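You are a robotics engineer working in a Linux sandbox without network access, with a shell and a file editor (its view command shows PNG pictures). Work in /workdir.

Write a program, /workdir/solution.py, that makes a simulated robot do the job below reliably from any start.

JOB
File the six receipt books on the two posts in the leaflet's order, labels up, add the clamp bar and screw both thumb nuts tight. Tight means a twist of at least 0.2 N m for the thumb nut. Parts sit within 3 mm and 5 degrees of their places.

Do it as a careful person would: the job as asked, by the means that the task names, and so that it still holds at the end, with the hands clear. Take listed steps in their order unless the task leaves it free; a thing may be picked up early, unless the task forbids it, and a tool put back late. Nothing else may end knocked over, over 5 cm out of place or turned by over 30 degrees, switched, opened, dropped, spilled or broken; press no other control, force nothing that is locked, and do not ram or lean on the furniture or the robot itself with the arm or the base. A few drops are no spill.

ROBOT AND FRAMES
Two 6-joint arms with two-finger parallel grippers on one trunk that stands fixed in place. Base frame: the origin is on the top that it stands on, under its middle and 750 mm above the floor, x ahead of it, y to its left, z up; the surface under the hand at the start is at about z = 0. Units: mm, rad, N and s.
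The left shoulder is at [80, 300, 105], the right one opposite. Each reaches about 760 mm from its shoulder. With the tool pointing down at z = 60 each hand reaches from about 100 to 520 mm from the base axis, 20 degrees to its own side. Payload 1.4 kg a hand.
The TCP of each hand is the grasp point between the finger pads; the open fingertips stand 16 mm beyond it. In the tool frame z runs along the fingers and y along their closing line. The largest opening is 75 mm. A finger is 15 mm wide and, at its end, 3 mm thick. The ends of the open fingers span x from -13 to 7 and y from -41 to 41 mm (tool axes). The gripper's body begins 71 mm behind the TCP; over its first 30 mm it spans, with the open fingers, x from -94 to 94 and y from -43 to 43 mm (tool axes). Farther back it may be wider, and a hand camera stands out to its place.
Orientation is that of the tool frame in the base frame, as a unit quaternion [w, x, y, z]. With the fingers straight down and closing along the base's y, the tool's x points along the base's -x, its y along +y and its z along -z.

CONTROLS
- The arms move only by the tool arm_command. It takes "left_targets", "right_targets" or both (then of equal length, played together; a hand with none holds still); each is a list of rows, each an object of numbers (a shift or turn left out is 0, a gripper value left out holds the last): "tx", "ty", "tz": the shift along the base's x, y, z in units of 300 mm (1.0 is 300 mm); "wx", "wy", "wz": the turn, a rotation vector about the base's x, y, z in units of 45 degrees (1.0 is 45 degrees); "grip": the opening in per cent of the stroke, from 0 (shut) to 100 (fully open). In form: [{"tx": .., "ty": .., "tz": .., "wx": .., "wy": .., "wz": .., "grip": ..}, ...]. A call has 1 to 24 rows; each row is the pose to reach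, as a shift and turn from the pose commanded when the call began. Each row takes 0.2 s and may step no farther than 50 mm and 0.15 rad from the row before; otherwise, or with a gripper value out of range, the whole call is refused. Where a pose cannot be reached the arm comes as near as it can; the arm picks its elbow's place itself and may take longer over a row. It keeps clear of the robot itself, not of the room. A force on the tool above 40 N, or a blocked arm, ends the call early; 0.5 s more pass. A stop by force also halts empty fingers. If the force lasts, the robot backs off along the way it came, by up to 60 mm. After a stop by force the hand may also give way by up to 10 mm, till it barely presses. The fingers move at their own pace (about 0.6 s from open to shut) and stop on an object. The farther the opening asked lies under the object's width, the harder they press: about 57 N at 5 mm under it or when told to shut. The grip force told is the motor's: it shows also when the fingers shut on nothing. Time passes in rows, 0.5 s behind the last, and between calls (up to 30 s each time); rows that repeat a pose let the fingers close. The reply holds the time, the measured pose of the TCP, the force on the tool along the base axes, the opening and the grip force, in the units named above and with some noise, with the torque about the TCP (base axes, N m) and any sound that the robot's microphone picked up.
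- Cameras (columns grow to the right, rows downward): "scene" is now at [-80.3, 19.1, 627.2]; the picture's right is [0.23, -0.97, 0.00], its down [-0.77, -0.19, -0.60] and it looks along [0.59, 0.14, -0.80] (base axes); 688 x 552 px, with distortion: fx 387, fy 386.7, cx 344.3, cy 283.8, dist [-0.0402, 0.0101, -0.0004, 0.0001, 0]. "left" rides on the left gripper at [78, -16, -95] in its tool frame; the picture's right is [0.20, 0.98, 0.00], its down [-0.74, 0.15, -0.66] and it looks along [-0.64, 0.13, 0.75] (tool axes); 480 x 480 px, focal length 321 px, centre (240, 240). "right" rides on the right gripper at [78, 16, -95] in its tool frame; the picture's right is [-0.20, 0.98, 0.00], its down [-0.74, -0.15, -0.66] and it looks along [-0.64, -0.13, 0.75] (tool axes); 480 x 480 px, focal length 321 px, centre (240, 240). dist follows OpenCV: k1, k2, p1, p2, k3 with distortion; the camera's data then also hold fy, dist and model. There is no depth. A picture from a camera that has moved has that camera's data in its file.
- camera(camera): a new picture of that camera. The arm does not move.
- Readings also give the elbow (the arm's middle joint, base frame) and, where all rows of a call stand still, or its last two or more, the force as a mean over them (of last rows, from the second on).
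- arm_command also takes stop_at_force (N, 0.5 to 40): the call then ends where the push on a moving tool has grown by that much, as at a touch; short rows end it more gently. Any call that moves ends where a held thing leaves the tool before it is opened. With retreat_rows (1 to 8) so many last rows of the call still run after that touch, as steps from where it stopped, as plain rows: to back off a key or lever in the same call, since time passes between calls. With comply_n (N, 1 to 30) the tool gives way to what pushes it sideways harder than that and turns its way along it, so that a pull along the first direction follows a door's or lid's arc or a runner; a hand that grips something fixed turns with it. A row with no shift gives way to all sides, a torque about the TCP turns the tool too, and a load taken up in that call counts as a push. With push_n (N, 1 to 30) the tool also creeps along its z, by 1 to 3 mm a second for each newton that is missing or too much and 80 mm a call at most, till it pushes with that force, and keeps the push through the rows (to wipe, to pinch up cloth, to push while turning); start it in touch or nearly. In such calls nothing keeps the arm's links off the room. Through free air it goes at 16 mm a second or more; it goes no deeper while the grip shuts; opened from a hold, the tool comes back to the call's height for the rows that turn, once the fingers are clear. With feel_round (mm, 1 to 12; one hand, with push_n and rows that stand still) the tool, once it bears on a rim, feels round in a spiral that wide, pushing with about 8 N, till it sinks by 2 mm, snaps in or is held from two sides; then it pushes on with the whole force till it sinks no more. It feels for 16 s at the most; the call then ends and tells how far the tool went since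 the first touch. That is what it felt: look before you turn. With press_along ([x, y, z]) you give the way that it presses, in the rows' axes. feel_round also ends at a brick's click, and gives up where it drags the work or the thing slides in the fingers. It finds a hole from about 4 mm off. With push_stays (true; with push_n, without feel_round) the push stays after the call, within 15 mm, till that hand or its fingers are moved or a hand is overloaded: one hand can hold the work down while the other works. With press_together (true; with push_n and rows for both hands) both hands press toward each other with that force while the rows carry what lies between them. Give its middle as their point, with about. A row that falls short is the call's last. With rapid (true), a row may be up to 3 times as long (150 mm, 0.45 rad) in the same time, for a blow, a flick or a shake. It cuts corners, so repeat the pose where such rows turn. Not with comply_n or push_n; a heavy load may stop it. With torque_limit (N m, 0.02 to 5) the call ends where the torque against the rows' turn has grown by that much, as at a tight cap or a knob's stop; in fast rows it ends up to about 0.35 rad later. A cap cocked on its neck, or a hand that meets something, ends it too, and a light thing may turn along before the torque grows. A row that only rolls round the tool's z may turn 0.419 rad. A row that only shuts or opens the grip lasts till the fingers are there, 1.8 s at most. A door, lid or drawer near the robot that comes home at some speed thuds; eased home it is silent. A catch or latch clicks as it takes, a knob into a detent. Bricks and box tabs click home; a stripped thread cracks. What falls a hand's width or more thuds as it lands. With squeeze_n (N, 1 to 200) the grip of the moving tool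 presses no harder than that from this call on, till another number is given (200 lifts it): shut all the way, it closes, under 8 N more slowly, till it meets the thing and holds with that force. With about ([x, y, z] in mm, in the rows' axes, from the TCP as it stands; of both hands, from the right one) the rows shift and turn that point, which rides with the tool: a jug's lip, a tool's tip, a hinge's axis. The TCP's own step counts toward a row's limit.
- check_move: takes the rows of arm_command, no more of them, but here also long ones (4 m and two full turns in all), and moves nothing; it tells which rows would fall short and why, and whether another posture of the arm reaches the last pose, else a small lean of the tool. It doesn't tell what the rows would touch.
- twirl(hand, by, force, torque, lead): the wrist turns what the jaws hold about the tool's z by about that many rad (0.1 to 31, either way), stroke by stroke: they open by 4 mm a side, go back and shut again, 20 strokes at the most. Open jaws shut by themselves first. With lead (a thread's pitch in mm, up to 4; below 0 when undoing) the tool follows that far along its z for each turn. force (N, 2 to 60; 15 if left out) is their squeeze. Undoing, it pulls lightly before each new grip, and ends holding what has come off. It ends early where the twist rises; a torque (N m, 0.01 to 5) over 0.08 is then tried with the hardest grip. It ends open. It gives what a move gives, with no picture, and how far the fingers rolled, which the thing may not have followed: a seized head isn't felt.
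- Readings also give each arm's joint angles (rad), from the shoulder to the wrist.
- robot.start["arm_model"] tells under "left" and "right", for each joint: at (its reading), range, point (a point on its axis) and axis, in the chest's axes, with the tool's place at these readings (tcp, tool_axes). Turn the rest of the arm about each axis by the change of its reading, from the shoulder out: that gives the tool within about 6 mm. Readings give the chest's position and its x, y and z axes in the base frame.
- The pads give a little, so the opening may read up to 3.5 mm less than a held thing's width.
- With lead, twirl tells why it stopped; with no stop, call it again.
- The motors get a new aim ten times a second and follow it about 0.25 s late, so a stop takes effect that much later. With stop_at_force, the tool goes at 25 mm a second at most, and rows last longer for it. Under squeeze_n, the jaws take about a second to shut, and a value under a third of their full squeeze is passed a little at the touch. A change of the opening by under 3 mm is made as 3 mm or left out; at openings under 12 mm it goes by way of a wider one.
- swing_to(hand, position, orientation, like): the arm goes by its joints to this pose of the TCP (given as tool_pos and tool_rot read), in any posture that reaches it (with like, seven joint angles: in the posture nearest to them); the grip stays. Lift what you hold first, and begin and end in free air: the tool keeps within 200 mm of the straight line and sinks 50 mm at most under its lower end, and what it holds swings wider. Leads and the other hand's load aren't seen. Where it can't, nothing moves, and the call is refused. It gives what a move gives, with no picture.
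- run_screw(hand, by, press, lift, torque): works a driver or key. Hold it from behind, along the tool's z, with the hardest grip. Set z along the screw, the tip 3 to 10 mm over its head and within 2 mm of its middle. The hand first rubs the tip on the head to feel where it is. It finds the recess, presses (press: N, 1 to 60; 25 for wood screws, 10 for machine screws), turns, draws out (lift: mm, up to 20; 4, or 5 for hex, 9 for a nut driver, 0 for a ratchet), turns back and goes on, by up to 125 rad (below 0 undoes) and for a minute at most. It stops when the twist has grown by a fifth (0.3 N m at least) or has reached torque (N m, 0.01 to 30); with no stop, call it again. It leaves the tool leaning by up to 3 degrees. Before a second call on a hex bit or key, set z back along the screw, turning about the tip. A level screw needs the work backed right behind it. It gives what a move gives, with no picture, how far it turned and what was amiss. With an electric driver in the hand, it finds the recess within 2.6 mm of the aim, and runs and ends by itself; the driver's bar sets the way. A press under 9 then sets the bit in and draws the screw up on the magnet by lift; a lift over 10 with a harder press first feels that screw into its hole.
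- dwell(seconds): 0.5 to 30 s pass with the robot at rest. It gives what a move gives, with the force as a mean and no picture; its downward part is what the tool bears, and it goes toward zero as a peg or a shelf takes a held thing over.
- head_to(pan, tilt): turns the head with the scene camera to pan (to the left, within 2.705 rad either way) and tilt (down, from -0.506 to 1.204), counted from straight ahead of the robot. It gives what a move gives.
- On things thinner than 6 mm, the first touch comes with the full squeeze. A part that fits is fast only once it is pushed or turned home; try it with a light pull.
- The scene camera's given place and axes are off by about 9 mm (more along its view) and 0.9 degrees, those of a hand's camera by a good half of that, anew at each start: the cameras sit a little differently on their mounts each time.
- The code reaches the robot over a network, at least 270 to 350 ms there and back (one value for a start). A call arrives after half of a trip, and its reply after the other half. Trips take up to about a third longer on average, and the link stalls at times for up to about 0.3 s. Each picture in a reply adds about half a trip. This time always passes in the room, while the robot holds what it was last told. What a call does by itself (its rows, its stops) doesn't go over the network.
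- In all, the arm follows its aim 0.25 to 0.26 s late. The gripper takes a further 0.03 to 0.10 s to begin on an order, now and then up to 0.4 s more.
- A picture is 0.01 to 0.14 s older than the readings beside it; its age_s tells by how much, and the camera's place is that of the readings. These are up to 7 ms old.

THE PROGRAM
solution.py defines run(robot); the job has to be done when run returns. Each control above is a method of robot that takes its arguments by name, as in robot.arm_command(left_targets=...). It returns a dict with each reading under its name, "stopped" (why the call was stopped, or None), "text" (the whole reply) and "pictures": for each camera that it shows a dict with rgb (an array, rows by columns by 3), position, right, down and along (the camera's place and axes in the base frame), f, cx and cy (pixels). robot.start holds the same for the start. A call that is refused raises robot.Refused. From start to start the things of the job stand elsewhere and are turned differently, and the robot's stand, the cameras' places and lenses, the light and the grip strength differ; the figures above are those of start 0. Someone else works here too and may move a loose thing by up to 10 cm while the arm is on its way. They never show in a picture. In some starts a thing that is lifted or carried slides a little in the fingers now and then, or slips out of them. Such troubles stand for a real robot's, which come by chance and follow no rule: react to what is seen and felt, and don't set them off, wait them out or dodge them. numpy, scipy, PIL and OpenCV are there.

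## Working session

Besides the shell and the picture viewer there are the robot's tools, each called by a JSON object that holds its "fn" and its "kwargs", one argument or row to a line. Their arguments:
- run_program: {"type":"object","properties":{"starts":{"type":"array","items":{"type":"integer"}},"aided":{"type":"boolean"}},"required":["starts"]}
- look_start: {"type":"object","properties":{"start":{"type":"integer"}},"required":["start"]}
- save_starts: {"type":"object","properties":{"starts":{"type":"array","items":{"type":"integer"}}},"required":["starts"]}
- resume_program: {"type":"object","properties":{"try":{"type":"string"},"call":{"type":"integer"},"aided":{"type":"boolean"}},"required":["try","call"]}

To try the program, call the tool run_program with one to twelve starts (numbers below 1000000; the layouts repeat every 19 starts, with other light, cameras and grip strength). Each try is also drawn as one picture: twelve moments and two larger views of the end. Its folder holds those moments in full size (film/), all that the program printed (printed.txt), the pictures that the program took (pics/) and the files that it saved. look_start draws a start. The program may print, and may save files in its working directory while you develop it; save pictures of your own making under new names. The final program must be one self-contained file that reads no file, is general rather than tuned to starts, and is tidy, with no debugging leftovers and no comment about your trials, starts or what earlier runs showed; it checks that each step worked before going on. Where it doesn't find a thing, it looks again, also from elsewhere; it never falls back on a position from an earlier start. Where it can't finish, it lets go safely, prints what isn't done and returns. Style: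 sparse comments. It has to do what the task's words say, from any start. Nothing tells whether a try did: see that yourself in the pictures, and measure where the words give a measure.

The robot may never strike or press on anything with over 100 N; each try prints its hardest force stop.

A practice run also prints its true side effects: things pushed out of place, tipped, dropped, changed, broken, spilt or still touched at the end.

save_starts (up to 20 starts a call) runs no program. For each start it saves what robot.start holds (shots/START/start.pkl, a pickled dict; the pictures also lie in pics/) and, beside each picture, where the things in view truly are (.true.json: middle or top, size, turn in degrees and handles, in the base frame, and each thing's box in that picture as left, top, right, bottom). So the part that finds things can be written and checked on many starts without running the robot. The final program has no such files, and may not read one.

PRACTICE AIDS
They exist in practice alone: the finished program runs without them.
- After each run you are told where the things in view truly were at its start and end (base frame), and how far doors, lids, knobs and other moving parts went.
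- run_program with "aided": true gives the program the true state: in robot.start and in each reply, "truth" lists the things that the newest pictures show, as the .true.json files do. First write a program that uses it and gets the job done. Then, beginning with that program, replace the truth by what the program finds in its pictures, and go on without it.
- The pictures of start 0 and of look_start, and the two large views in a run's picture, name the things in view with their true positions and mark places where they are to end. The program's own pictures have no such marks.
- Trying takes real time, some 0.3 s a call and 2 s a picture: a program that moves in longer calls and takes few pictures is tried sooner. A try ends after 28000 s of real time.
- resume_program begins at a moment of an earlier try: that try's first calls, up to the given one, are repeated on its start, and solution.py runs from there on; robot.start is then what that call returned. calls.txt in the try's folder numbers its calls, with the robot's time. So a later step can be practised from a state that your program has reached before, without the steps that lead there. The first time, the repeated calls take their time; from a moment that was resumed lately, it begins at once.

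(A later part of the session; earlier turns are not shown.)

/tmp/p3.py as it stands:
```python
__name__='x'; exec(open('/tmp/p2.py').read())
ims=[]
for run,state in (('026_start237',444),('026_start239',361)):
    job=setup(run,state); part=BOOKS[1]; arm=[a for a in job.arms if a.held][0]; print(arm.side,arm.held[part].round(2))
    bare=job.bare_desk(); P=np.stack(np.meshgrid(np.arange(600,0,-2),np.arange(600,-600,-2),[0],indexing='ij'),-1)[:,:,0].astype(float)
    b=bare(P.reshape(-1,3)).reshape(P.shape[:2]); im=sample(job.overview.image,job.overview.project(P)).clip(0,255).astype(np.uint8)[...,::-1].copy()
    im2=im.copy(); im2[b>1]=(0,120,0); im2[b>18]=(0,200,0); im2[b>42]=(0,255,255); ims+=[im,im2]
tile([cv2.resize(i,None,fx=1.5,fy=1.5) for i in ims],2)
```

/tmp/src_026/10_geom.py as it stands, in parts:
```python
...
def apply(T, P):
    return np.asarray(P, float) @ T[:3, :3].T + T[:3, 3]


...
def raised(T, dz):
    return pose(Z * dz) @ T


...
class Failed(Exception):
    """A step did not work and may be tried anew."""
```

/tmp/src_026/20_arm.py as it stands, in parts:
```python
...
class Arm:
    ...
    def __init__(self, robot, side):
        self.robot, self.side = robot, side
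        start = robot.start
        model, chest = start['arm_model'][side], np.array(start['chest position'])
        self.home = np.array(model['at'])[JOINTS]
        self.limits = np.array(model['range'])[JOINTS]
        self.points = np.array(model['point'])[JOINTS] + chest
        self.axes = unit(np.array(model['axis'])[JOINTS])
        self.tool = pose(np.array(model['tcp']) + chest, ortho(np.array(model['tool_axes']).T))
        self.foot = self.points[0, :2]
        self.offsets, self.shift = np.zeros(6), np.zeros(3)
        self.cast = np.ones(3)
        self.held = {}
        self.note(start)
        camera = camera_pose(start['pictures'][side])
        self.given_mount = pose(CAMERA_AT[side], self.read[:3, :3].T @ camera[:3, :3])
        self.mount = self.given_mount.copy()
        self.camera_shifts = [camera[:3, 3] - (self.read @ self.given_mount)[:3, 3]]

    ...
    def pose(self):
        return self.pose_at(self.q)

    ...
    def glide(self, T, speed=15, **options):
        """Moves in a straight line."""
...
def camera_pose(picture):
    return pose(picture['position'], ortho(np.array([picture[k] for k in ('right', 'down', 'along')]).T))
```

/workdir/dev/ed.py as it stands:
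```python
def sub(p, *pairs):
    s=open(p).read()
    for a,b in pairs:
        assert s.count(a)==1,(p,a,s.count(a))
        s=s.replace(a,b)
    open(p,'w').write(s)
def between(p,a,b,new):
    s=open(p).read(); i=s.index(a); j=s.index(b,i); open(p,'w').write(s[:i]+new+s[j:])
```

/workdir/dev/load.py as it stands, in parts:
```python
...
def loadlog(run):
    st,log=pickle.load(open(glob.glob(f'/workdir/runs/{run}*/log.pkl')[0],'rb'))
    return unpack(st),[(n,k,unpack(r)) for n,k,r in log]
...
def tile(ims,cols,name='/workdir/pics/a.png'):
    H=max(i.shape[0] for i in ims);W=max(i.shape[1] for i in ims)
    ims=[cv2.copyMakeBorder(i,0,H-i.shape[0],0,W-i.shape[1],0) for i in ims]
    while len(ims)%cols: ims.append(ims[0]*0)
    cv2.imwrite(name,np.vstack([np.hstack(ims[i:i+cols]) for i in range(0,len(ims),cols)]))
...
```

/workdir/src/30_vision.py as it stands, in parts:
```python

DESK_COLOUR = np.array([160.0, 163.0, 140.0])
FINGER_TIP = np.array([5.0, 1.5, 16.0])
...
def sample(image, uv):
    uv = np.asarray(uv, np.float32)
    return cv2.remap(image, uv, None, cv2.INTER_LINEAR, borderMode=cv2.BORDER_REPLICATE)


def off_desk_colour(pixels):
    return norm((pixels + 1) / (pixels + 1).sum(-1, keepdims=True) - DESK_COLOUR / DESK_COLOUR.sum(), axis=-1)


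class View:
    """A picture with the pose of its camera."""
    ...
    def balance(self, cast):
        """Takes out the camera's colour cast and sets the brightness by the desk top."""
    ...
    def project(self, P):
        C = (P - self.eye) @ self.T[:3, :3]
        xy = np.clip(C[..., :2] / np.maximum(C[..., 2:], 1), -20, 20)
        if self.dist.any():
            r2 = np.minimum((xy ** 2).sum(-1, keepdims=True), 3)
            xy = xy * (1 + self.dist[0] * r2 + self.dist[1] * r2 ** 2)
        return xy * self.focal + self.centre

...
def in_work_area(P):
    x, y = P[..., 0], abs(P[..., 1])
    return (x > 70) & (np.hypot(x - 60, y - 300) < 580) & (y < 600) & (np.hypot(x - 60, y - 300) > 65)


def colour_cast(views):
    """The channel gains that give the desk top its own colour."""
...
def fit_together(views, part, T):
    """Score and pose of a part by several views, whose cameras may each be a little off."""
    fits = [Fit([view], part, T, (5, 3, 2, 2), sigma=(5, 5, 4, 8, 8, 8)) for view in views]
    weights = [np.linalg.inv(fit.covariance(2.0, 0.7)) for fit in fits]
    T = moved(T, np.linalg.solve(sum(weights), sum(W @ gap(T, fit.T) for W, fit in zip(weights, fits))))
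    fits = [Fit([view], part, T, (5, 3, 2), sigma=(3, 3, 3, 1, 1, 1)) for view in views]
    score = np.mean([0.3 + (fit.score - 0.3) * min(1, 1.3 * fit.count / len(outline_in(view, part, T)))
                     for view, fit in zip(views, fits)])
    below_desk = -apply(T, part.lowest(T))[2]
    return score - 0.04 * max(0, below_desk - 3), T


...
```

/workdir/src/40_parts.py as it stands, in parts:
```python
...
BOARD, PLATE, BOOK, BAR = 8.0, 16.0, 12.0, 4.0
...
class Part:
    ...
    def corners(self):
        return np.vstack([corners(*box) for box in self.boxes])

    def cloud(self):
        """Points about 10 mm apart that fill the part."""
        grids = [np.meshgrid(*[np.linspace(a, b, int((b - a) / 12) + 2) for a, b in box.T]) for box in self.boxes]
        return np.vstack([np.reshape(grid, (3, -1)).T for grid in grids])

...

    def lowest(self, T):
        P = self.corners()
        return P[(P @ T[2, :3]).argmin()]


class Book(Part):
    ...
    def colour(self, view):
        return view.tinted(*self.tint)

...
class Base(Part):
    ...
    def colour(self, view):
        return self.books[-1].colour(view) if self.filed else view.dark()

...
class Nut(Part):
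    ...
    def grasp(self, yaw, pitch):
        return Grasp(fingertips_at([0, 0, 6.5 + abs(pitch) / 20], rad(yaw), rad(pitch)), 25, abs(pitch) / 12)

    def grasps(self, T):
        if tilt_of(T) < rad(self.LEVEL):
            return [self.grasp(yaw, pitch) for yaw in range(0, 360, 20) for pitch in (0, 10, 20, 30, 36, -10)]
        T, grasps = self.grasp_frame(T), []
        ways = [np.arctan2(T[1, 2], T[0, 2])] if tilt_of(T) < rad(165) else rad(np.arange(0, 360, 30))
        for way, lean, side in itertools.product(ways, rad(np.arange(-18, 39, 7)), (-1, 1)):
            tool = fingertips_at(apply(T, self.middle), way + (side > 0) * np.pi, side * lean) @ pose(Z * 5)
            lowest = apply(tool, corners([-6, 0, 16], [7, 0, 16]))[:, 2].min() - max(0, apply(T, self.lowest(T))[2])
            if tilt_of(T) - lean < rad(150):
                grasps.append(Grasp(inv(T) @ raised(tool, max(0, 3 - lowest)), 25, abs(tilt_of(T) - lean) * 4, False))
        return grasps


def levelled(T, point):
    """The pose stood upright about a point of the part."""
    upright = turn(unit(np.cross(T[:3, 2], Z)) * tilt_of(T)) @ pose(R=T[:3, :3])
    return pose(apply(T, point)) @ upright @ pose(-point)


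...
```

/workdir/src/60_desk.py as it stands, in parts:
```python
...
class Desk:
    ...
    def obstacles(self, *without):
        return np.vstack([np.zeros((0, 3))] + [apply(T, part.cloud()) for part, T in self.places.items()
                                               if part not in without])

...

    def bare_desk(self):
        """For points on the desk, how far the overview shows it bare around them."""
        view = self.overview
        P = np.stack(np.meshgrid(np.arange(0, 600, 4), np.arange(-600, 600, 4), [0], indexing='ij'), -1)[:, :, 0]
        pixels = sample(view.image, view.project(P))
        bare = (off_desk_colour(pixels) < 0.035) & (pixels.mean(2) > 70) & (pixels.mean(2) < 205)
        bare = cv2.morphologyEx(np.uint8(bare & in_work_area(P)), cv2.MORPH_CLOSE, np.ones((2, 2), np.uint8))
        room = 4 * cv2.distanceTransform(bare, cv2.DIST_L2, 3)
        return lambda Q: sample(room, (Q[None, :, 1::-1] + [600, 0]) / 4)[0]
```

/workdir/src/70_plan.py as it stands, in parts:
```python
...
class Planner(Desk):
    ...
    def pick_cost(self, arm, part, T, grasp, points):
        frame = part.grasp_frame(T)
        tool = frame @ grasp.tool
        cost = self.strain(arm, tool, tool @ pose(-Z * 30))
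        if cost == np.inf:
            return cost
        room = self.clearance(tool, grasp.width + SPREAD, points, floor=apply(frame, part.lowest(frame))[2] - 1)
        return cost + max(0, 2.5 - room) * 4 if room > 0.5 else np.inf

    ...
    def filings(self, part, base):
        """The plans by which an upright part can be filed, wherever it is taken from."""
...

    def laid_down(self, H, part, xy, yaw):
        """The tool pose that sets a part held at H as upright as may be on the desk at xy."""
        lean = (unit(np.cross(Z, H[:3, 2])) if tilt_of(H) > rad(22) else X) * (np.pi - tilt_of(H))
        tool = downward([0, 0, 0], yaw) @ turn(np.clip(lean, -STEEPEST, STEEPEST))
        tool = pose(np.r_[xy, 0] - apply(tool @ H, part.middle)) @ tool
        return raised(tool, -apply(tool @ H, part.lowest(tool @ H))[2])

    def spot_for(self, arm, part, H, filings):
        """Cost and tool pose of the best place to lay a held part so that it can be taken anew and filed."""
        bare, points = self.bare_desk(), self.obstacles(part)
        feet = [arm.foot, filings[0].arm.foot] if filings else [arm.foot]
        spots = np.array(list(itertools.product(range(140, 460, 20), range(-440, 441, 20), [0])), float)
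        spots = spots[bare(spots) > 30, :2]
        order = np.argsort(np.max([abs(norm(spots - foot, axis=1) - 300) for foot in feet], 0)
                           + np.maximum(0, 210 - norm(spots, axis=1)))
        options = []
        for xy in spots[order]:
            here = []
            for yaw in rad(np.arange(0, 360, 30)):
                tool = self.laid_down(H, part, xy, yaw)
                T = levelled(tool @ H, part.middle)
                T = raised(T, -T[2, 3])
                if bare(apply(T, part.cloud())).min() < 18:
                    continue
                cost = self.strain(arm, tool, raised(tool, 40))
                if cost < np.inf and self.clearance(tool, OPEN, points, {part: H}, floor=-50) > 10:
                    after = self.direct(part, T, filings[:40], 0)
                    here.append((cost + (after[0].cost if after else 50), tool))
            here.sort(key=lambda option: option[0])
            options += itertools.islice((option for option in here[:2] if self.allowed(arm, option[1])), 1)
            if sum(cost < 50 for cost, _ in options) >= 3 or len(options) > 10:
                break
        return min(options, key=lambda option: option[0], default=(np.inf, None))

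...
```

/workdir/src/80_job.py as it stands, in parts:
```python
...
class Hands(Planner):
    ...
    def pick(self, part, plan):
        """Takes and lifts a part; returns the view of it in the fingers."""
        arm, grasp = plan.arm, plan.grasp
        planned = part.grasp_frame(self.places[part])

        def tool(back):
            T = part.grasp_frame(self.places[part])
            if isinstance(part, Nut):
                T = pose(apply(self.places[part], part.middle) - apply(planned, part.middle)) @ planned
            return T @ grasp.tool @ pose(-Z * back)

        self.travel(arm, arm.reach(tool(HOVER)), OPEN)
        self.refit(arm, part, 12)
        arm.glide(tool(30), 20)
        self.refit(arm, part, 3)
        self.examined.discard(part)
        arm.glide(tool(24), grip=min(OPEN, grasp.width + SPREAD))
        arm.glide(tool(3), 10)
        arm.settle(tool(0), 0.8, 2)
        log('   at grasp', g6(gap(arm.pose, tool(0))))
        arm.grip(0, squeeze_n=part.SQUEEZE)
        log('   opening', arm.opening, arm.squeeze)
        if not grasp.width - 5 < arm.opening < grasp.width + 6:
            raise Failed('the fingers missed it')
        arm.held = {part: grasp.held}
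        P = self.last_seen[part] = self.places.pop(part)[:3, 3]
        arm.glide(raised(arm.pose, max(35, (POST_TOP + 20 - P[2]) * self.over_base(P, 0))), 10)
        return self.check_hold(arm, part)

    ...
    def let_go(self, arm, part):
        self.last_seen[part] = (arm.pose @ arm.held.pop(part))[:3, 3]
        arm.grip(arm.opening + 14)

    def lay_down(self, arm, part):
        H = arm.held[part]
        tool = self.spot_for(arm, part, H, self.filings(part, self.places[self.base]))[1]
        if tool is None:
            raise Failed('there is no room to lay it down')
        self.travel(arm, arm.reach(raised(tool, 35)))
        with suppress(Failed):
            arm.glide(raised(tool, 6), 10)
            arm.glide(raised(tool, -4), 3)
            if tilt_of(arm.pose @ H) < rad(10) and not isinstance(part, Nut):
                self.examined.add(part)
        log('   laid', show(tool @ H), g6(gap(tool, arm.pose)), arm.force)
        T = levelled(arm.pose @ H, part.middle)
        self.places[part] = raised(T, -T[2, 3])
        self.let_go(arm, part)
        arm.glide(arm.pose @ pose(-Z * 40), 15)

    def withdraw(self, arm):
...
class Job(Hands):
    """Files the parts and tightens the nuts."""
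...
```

View /workdir/pics/a.png

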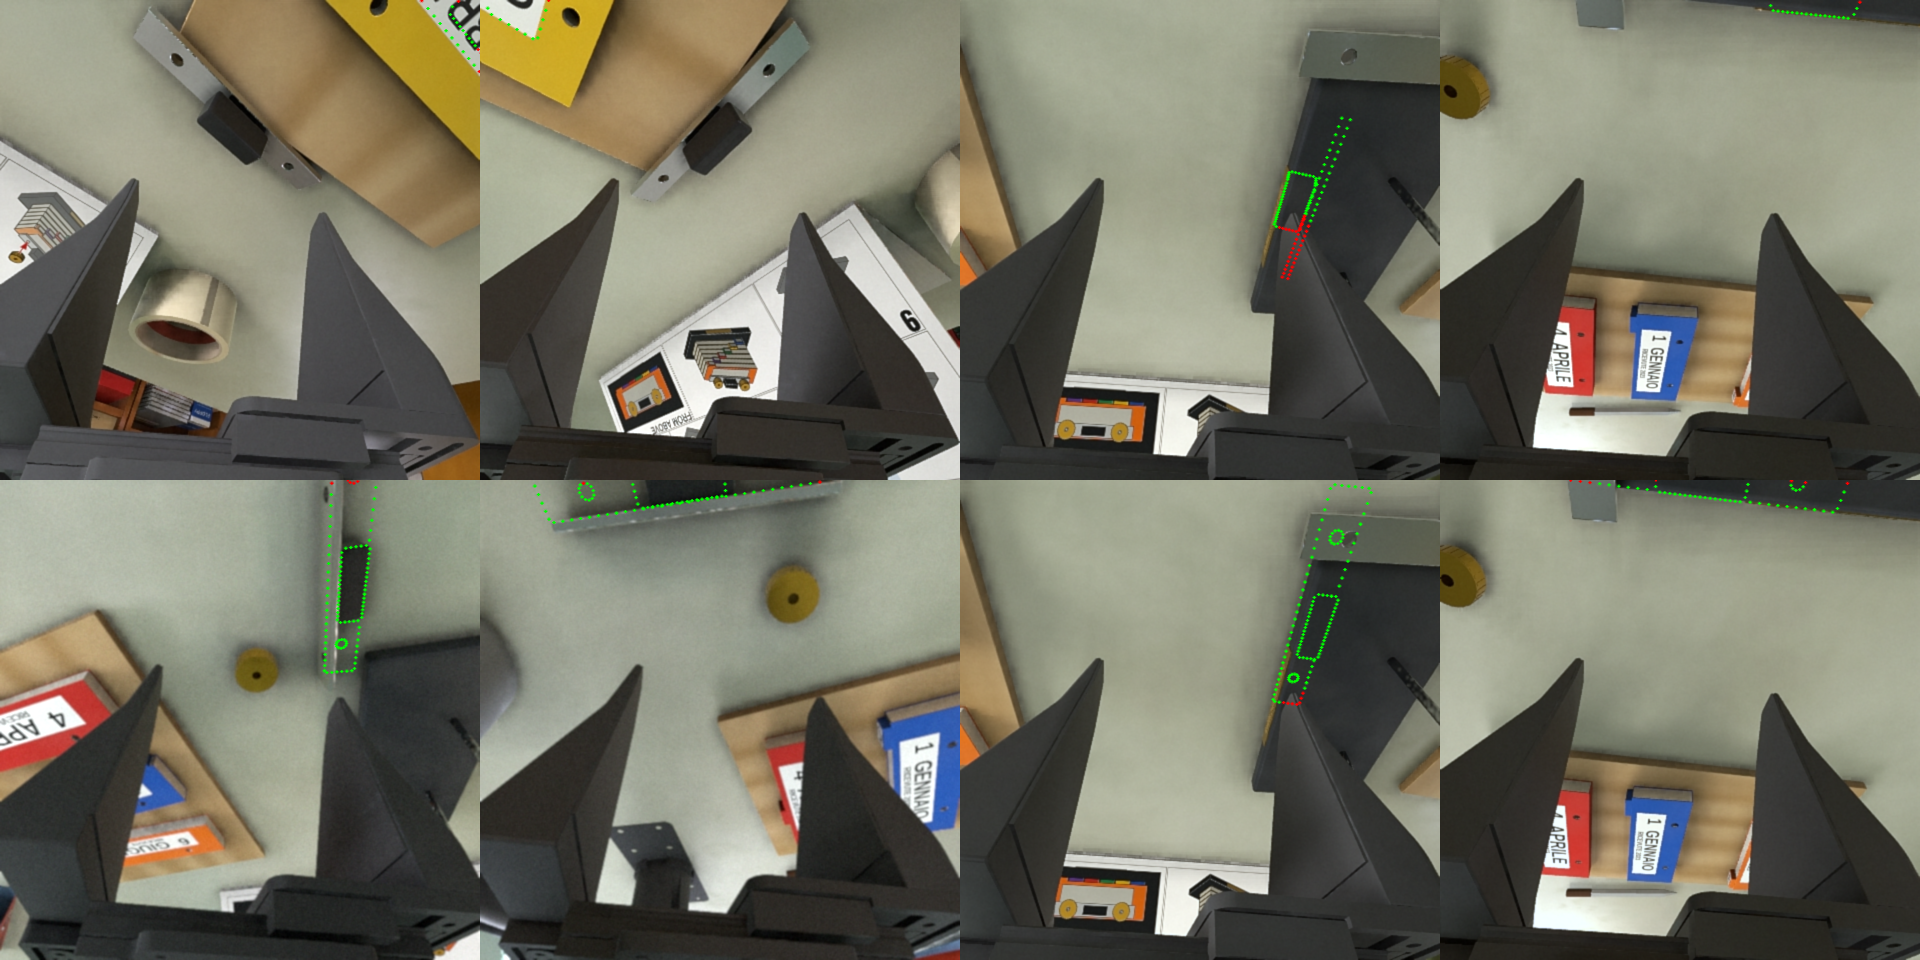

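```bash
cd /workdir; sed -i 's/b=bare(P.reshape(-1,3)).reshape(P.shape\[:2\])/b=np.array([bare(r) for r in P])/' /tmp/p3.py; python3 /tmp/p3.py
```

```text
left [[-0.94  0.   -0.33  1.42]
 [-0.    1.    0.02 -0.2 ]
 [ 0.33  0.02 -0.94 18.65]
 [ 0.    0.    0.    1.  ]]
left [[ 1.   -0.   -0.01 -0.08]
 [-0.   -1.   -0.01  0.51]
 [-0.01  0.01 -1.   20.21]
 [ 0.    0.    0.    1.  ]]
```

View /workdir/pics/a.png

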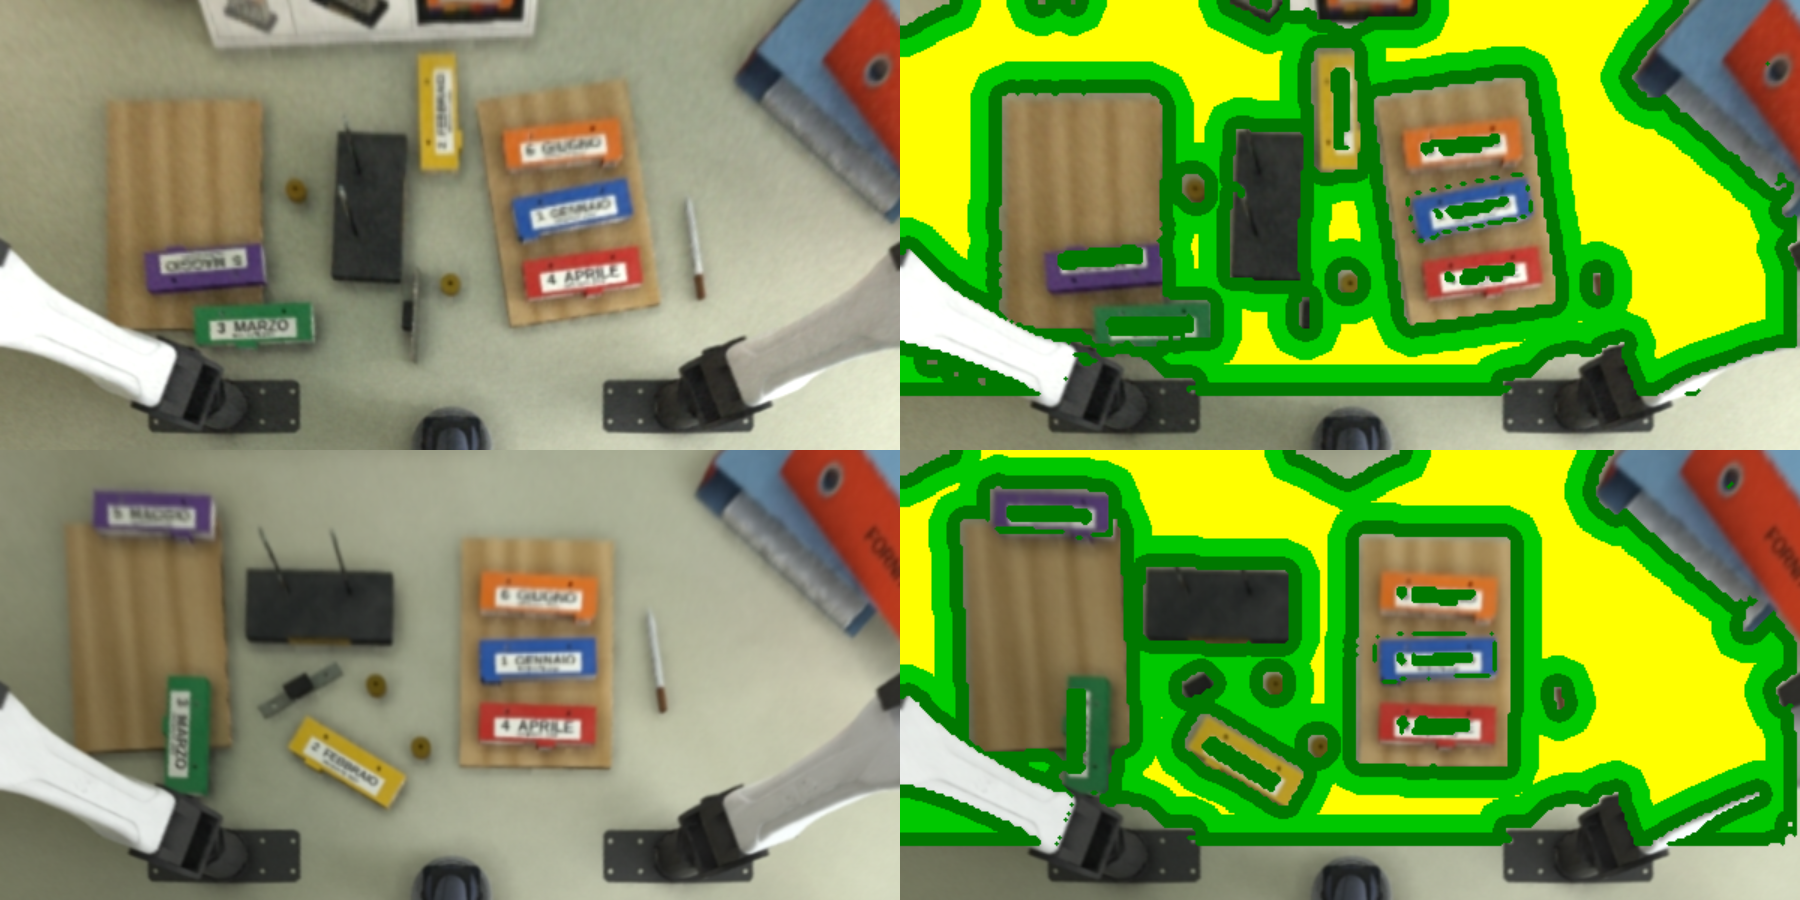

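```bash
cd /workdir; python3 - <<'E'
exec(open('dev/ed.py').read())
s=open('src/60_desk.py').read()
i=s.index('    def bare_desk(self):')
s=s[:i]+'''    def bare_levels(self):
        """For the heights of the desk and the boards: how far the overview shows them bare around given points."""
        view, levels = self.overview, {}
        for z in (0, BOARD):
            P = np.stack(np.meshgrid(np.arange(0, 600, 4), np.arange(-600, 600, 4), [z], indexing='ij'), -1)[:, :, 0]
            pixels = sample(view.image, view.project(P))
            bare = (off_colour(pixels, BOARD_COLOUR if z else DESK_COLOUR) < (0.06 if z else 0.035)) & in_work_area(P)
            bare = np.uint8(bare & (pixels.mean(2) > 70) & (pixels.mean(2) < 205))
            bare = cv2.morphologyEx(bare, cv2.MORPH_CLOSE, np.ones((2, 2), np.uint8))
            room = 4 * cv2.distanceTransform(bare, cv2.DIST_L2, 3)
            levels[z] = lambda Q, room=room: sample(room, (Q[None, :, 1::-1] + [600, 0]) / 4)[0]
        return levels
'''
open('src/60_desk.py','w').write(s)
s=open('src/30_vision.py').read()
s=s.replace('''def off_desk_colour(pixels):
    return norm((pixels + 1) / (pixels + 1).sum(-1, keepdims=True) - DESK_COLOUR / DESK_COLOUR.sum(), axis=-1)''','''def off_colour(pixels, colour=DESK_COLOUR):
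    return norm((pixels + 1) / (pixels + 1).sum(-1, keepdims=True) - colour / colour.sum(), axis=-1)''').replace('off_desk_colour','off_colour')
s=s.replace("DESK_COLOUR = np.array([160.0, 163.0, 140.0])","DESK_COLOUR, BOARD_COLOUR = np.array([[160.0, 163.0, 140.0], [165.0, 130.0, 88.0]])")
open('src/30_vision.py','w').write(s)
sub('src/70_plan.py',
('''    def laid_down(self, H, part, xy, yaw):
        """The tool pose that sets a part held at H as upright as may be on the desk at xy."""''','''    def laid_down(self, H, part, P, yaw):
        """The tool pose that sets a part held at H down at P, as upright as may be."""'''),
("""        tool = pose(np.r_[xy, 0] - apply(tool @ H, part.middle)) @ tool
        return raised(tool, -apply(tool @ H, part.lowest(tool @ H))[2])
""","""        tool = pose(P - apply(tool @ H, part.middle)) @ tool
        return raised(tool, P[2] - part.bottom(tool @ H))
"""),
("bare, points = self.bare_desk(), self.obstacles(part)","bare, points = self.bare_levels(), self.obstacles(part)"),
("""        spots = np.array(list(itertools.product(range(140, 460, 20), range(-440, 441, 20), [0])), float)
        spots = spots[bare(spots) > 30, :2]
        order = np.argsort(np.max([abs(norm(spots - foot, axis=1) - 300) for foot in feet], 0)
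                           + np.maximum(0, 210 - norm(spots, axis=1)))
""","""        grid = np.array(list(itertools.product(range(140, 460, 20), range(-440, 441, 20))), float)
        spots = np.array([np.r_[xy, z] for z in bare for xy in grid[bare[z](grid) > 30]]).reshape(-1, 3)
        order = np.argsort(np.max([abs(norm(spots[:, :2] - foot, axis=1) - 300) for foot in feet], 0)
                           + np.maximum(0, 210 - norm(spots, axis=1)))
"""),
("        for xy in spots[order]:\n","        for P in spots[order]:\n"),
("""                tool = self.laid_down(H, part, xy, yaw)
                T = levelled(tool @ H, part.middle)
                T = raised(T, -T[2, 3])
                if bare(apply(T, part.cloud())).min() < 18:
""","""                tool = self.laid_down(H, part, P, yaw)
                T = part.settled(tool @ H)
                if bare[P[2]](apply(T, part.cloud())).min() < 18:
"""),
("floor=apply(frame, part.lowest(frame))[2] - 1)","floor=part.bottom(frame) - 1)"))
sub('src/40_parts.py',
("""    def lowest(self, T):
        P = self.corners()
        return P[(P @ T[2, :3]).argmin()]
""",'''    def bottom(self, T):
        return apply(T, self.corners())[:, 2].min()

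    def settled(self, T):
        """The upright pose that the part is meant to fall into when it is set down at T."""
        upright = levelled(T, self.middle)
        return raised(upright, self.bottom(T) - upright[2, 3])
'''),
("max(0, apply(T, self.lowest(T))[2])","max(0, self.bottom(T))"))
sub('src/30_vision.py',("""    below_desk = -apply(T, part.lowest(T))[2]
    return score - 0.04 * max(0, below_desk - 3), T
""","""    return score - 0.04 * max(0, -3 - part.bottom(T)), T
"""))
sub('src/80_job.py',
("        arm.held = {part: grasp.held}\n","        arm.held, arm.taken_at = {part: grasp.held}, arm.pose\n"),
("""        H = arm.held[part]
        tool = self.spot_for(arm, part, H, self.filings(part, self.places[self.base]))[1]
        if tool is None:
            raise Failed('there is no room to lay it down')
""",'''        """Lays a held part where it can be taken to advantage, or else back."""
        H = arm.held[part]
        tool = self.spot_for(arm, part, H, self.filings(part, self.places[self.base]))[1]
        tool = arm.taken_at if tool is None else tool
'''),
("""        T = levelled(arm.pose @ H, part.middle)
        self.places[part] = raised(T, -T[2, 3])
        self.let_go(arm, part)
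        arm.glide(arm.pose @ pose(-Z * 40), 15)
""","""        self.places[part] = part.settled(raised(arm.pose, tool[2, 3] - arm.pose[2, 3]) @ H)
        self.let_go(arm, part)
        arm.glide(arm.pose @ pose(-Z * 40), 15)
"""))
sub('src/20_arm.py',("        self.held = {}\n","        self.held, self.taken_at = {}, None\n"))
E
grep -n "lowest" src/*.py
cat > /tmp/p3.py <<'E'
exec(open('/workdir/dev/load.py').read())
class FR:
    class Refused(Exception): pass
    def __init__(s,st): s.start=st
ims=[]
for run in sorted(glob.glob('/workdir/runs/026_*')):
    st,lg=loadlog(run.split('/')[-1]); job=Job(FR(st)); pic=next(r for n,k,r in lg if n=='camera' and k['camera']=='scene')['pictures']['scene']
    job.overview=View(pic,camera_pose(pic)); job.overview.balance(colour_cast([job.overview]))
    bare=job.bare_levels(); P=np.stack(np.meshgrid(np.arange(600,0,-2),np.arange(600,-600,-2),[0],indexing='ij'),-1)[:,:,0].astype(float)
    im=sample(job.overview.image,job.overview.project(P)).clip(0,255).astype(np.uint8)[...,::-1].copy()
    for z,c in ((0,(0,255,0)),(8,(255,0,255))):
        b=np.array([bare[z](r) for r in P]); im[b>18]=im[b>18]//2+np.array(c)//2
    ims.append(im)
tile(ims,3)
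E
python3 /tmp/p3.py
```

```text
src/40_parts.py:270:            lowest = apply(tool, corners([-6, 0, 16], [7, 0, 16]))[:, 2].min() - max(0, self.bottom(T))
src/40_parts.py:272:                grasps.append(Grasp(inv(T) @ raised(tool, max(0, 3 - lowest)), 25, abs(tilt_of(T) - lean) * 4, False))
src/60_desk.py:61:        """Goes to joint angles by the lowest way that keeps clear of things."""
src/80_job.py:385:                lowest = start[2, 3] - height - 0.5
src/80_job.py:388:            sink = min(THREAD_PITCH * end / (2 * np.pi), start[2, 3] - lowest)
```

View /workdir/pics/a.png

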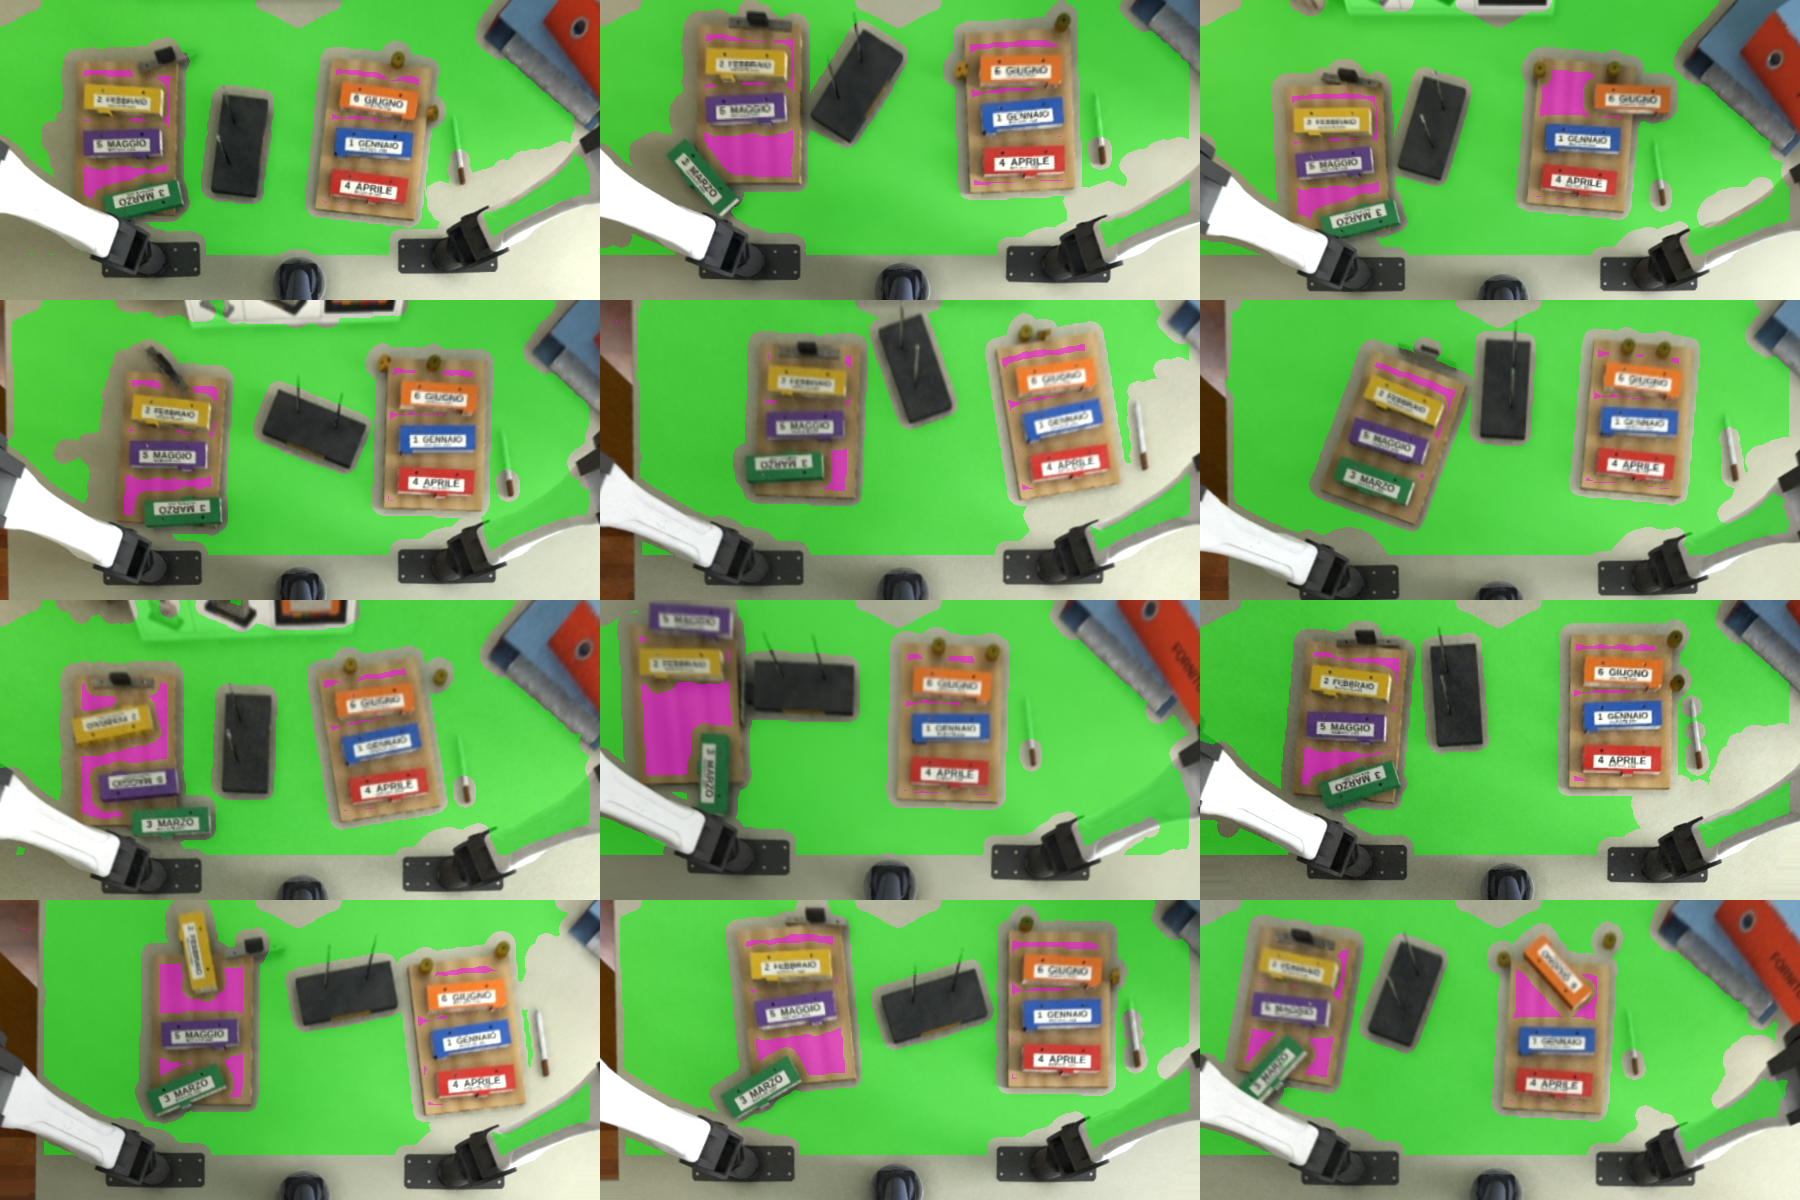

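```bash
cd /workdir; python3 - <<'E'
exec(open('dev/ed.py').read())
between('src/60_desk.py',"            bare = (off_colour(pixels, BOARD","            room = 4 *","""            grey = np.uint8(pixels.mean(2).clip(0, 255))
            plain = (cv2.absdiff(grey, cv2.medianBlur(grey, 9)) < 12) & (grey > 70) & (grey < 215) & in_work_area(P)
            bare = np.uint8(plain & (off_colour(pixels, BOARD_COLOUR) < 0.06 if z else off_colour(pixels) < 0.035))
            bare = cv2.morphologyEx(bare, cv2.MORPH_CLOSE, np.ones((2, 2), np.uint8))
""")
E
python3 /tmp/p3.py
```

```text
(no output)
```

View /workdir/pics/a.png

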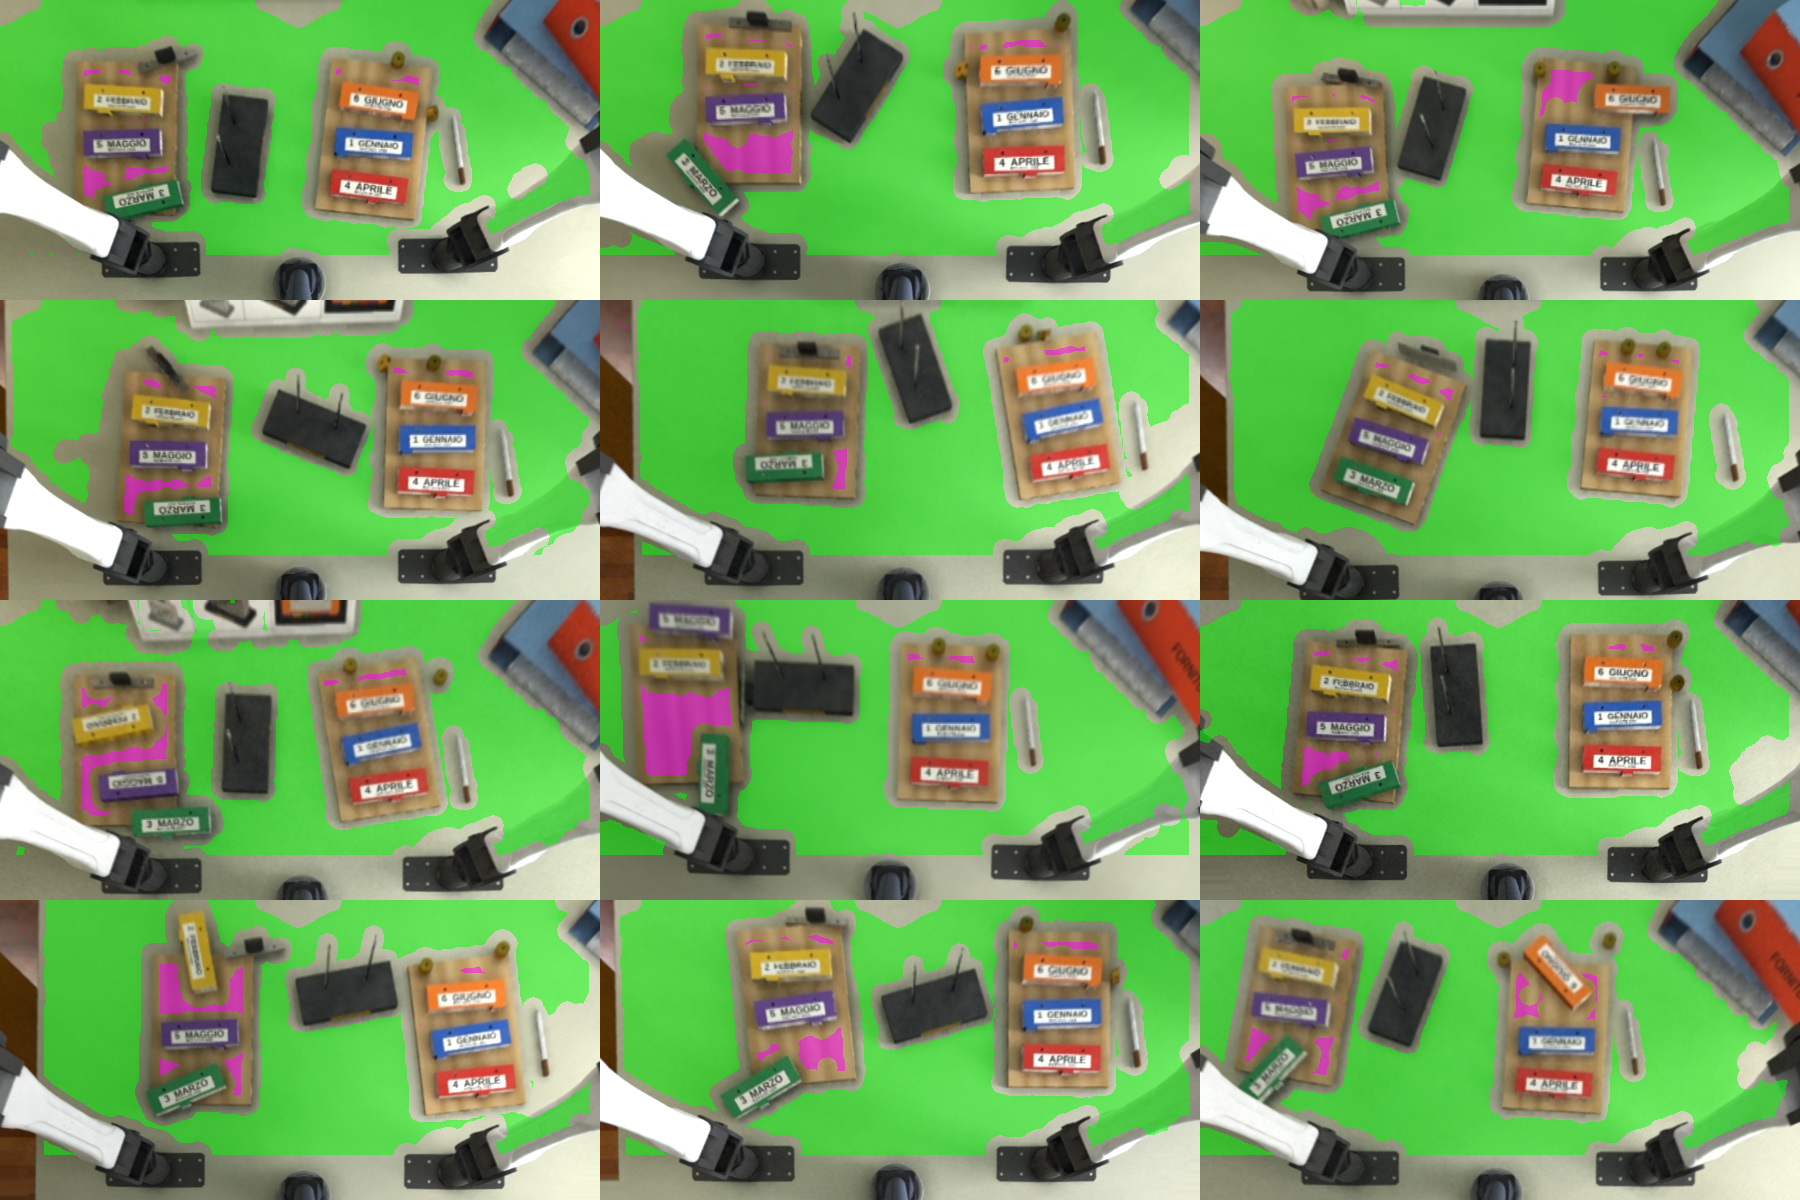

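```bash
cd /workdir; sed -i 's/cv2.medianBlur(grey, 9)) < 12) \& (grey > 70) \& (grey < 215) \& in_work_area(P)/cv2.medianBlur(grey, 9)) < (28 if z else 12)) \& (grey > 70) \& (grey < 215)/; s/            bare = cv2.morphologyEx(bare, cv2.MORPH_CLOSE, np.ones((2, 2), np.uint8))/            bare = cv2.morphologyEx(bare \& in_work_area(P), cv2.MORPH_CLOSE, np.ones((2, 2), np.uint8))/' src/60_desk.py; sed -n '/def bare_levels/,$p' src/60_desk.py; (python3 /tmp/plan_test.py 0 1 2 3 4 5 6 7 8 9 > /tmp/e0.txt 2>&1 & python3 /tmp/plan_test.py 10 11 12 13 14 15 16 17 18 > /tmp/e1.txt 2>&1; wait); cat /tmp/e0.txt /tmp/e1.txt | grep -E "layout|RELAY|FAILED|clamp|Error" | cut -c1-150
```

```text
    def bare_levels(self):
        """For the heights of the desk and the boards: how far the overview shows them bare around given points."""
        view, levels = self.overview, {}
        for z in (0, BOARD):
            P = np.stack(np.meshgrid(np.arange(0, 600, 4), np.arange(-600, 600, 4), [z], indexing='ij'), -1)[:, :, 0]
            pixels = sample(view.image, view.project(P))
            grey = np.uint8(pixels.mean(2).clip(0, 255))
            plain = (cv2.absdiff(grey, cv2.medianBlur(grey, 9)) < (28 if z else 12)) & (grey > 70) & (grey < 215)
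            bare = np.uint8(plain & (off_colour(pixels, BOARD_COLOUR) < 0.06 if z else off_colour(pixels) < 0.035))
            bare = cv2.morphologyEx(bare & in_work_area(P), cv2.MORPH_CLOSE, np.ones((2, 2), np.uint8))
            room = 4 * cv2.distanceTransform(bare, cv2.DIST_L2, 3)
            levels[z] = lambda Q, room=room: sample(room, (Q[None, :, 1::-1] + [600, 0]) / 4)[0]
        return levels
layout 0 survey 3.0 missing ['March book'] (270.5,108.5,-0.7) yaw -8.3 up [0.12 0.08]
   clamp bar          (438.4,248.6,9.1) yaw 109.7 up [ 6.41 -1.3 ] left 1.2 direct 0.1 s
layout 1 survey 2.2 missing ['March book'] (377.6,79.6,-13.2) yaw -32.2 up [1.98 0.38]
   June book          (394.7,-222.7,4.4) yaw -88.2 up [ 1.84 -1.59] right 1.8 RELAY 1.2 s
    clamp bar (298.1,165.8,19.8) yaw 64.4 up [-0.27  0.23] FAILED no hand can take it 0.1
   second thumb nut   (486.0,-298.8,5.8) yaw -100.6 up [-41.31   8.12] right 2.3 RELAY 1.2 s
layout 2 survey 2.0 missing ['clamp bar'] (355.7,137.9,9.3) yaw 164.2 up [-1.32  0.16]
   January book       (337.2,-171.2,20.5) yaw -94.4 up [-2.4   3.89] right 1.2 RELAY 1.4 s
   April book         (250.2,-164.0,21.4) yaw -96.7 up [-2.37  3.46] right 3.4 RELAY 1.1 s
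   June book          (426.2,-275.4,17.0) yaw -93.7 up [-0.23  4.02] right 1.2 RELAY 0.7 s
   second thumb nut   (503.2,-239.9,7.8) yaw -95.3 up [-41.27   4.27] right 1.4 RELAY 1.1 s
layout 3 survey 3.8 missing [] (362.0,151.6,-7.2) yaw 160.7 up [ 0.84 -0.48]
   January book       (309.2,-165.6,5.6) yaw -84.6 up [ 0.28 -2.45] right 1.2 RELAY 1.5 s
   April book         (225.9,-169.2,5.4) yaw -87.4 up [ 0.89 -2.85] right 3.4 RELAY 1.3 s
   June book          (392.2,-162.6,3.8) yaw -88.6 up [ 0.72 -2.25] right 1.2 RELAY 1.4 s
   clamp bar          (439.6,370.6,1.2) yaw 89.3 up [-2.17 -2.97] left 1.2 direct 0.1 s
   second thumb nut   (473.4,-260.0,5.5) yaw -117.0 up [-37.19  18.98] right 1.4 RELAY 1.1 s
layout 4 survey 4.0 missing [] (338.1,-29.8,-7.6) yaw -112.4 up [ 0.56 -0.34]
   clamp bar          (581.4,-183.2,6.6) yaw 166.7 up [1.02 0.65] right 3.8 direct 0.1 s
layout 5 survey 2.7 missing [] (349.9,-65.2,-9.7) yaw -106.5 up [ 1.04 -0.24]
   clamp bar          (508.6,173.1,7.2) yaw 90.0 up [-1.37 -0.05] left 4.7 direct 0.1 s
layout 6 survey 4.4 missing [] (453.8,-24.4,0.9) yaw 18.4 up [ 0.14 -0.86]
   clamp bar          (488.2,184.8,10.8) yaw 88.1 up [-2.28 -3.16] left 5.1 direct 0.1 s
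   second thumb nut   (506.6,-275.2,6.5) yaw 99.4 up [42.15  6.67] right 9.2 RELAY 0.9 s
layout 7 survey 5.2 missing [] (432.8,-19.5,5.9) yaw 176.1 up [-0.02  0.67]
   clamp bar          (500.6,135.8,10.6) yaw 73.0 up [ 53.62 -15.7 ] left 6.7 RELAY 0.7 s
layout 8 survey 2.3 missing [] (442.7,11.3,-0.4) yaw -177.2 up [0.42 0.39]
   June book          (508.7,-179.4,8.0) yaw 82.0 up [-0.42  0.25] right 5.8 RELAY 1.3 s
   clamp bar          (501.9,222.6,7.3) yaw 93.1 up [-1.52 -1.22] left 3.8 direct 0.1 s
layout 9 survey 3.8 missing [] (336.4,109.9,4.0) yaw -3.1 up [-1.26  0.08]
   clamp bar          (461.9,355.5,11.7) yaw 91.0 up [-1.49 -2.77] left 1.4 direct 0.1 s
layout 10 survey 3.8 missing [] (298.2,-18.9,6.8) yaw -160.1 up [ 0.38 -1.49]
   June book          (466.8,-358.9,12.9) yaw -28.8 up [ 6.38 -1.78] right 11.2 RELAY 1.4 s
   clamp bar          (496.6,226.2,6.9) yaw 93.2 up [-3.08 -3.58] left 3.7 direct 0.1 s
layout 11 survey 3.6 missing ['May book'] (391.3,175.5,5.0) yaw -90.5 up [-0.43  0.13]
   clamp bar          (378.5,299.1,-0.4) yaw 2.7 up [-0.95 -0.93] left 2.1 direct 0.1 s
layout 12 survey 1.7 missing ['clamp bar'] (397.2,106.9,-20.1) yaw 5.3 up [ 1.02 -0.22]
   second thumb nut   (497.9,-305.6,5.0) yaw -116.0 up [-37.18  19.41] right 2.3 RELAY 1.0 s
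layout 13 survey 3.3 missing [] (407.8,-74.3,-14.7) yaw -79.0 up [ 1.07 -0.34]
   February book      (471.8,216.0,5.7) yaw -168.6 up [ 1.82 -1.04] left 4.1 RELAY 0.7 s
   clamp bar          (480.8,106.5,4.7) yaw 103.3 up [ 2.71 -0.3 ] left 4.9 direct 0.1 s
layout 14 survey 4.3 missing ['March book'] (387.6,119.1,-6.3) yaw -12.9 up [-1.2   1.47]
   January book       (422.1,-78.3,15.8) yaw -179.5 up [1.04 8.25] right 3.6 RELAY 1.8 s
   June book          (452.2,-284.8,4.3) yaw -12.8 up [-0.47  5.78] right 1.8 RELAY 0.5 s
   clamp bar          (434.4,328.3,8.4) yaw 82.3 up [-2.14 -0.81] left 1.8 direct 0.1 s
layout 15 survey 2.4 missing ['clamp bar', 'second thumb nut'] (409.2,187.1,-6.0) yaw -161.7 up [0.11 0.61]
   January book       (301.6,-136.1,7.5) yaw -89.6 up [ 0.24 -1.01] right 1.8 RELAY 1.2 s
   March book         (232.8,331.0,8.2) yaw 0.4 up [-3.14  0.93] left 3.7 RELAY 0.7 s
   April book         (217.6,-132.9,6.9) yaw -92.1 up [-1.11 -1.76] right 4.2 RELAY 0.9 s
   first thumb nut    (521.5,-226.7,2.5) yaw 62.2 up [14.55 -7.86] right 3.6 RELAY 1.0 s
layout 16 survey 2.5 missing [] (357.1,-103.6,-1.4) yaw -74.3 up [0.19 0.94]
   clamp bar          (520.4,118.0,1.0) yaw 90.4 up [2.47 2.23] left 3.8 direct 0.1 s
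layout 17 survey 2.0 missing ['clamp bar'] (372.7,181.5,-5.6) yaw -162.3 up [0.14 0.53]
   January book       (349.5,-116.9,7.9) yaw -87.2 up [-0.8  -0.83] right 1.3 RELAY 1.1 s
   April book         (266.3,-117.3,5.5) yaw -90.1 up [-1.15 -1.28] right 3.6 RELAY 0.9 s
   June book          (438.6,-176.1,7.1) yaw 102.7 up [-1.85 -0.77] right 1.3 RELAY 0.6 s
   second thumb nut   (535.1,-76.7,6.5) yaw -96.6 up [-41.98   4.98] right 2.1 RELAY 2.1 s
layout 18 survey 6.4 missing ['February book', 'March book'] (413.2,194.1,-6.2) yaw 160.3 up [ 0.14 -0.22]
   January book       (314.5,-109.9,6.8) yaw -90.3 up [-0.69 -0.79] right 1.4 RELAY 2.0 s
   April book         (230.5,-106.0,6.0) yaw -93.2 up [-0.79 -1.11] right 3.9 RELAY 1.6 s
   June book          (450.2,-110.4,5.9) yaw 41.6 up [-0.02  1.04] right 2.7 RELAY 0.6 s
   clamp bar          (175.2,455.1,19.1) yaw 34.1 up [-1.34 -2.47] left 2.9 RELAY 0.3 s
   first thumb nut    (463.0,372.1,6.3) yaw 80.2 up [42.24 -7.02] left 5.3 RELAY 0.7 s
```

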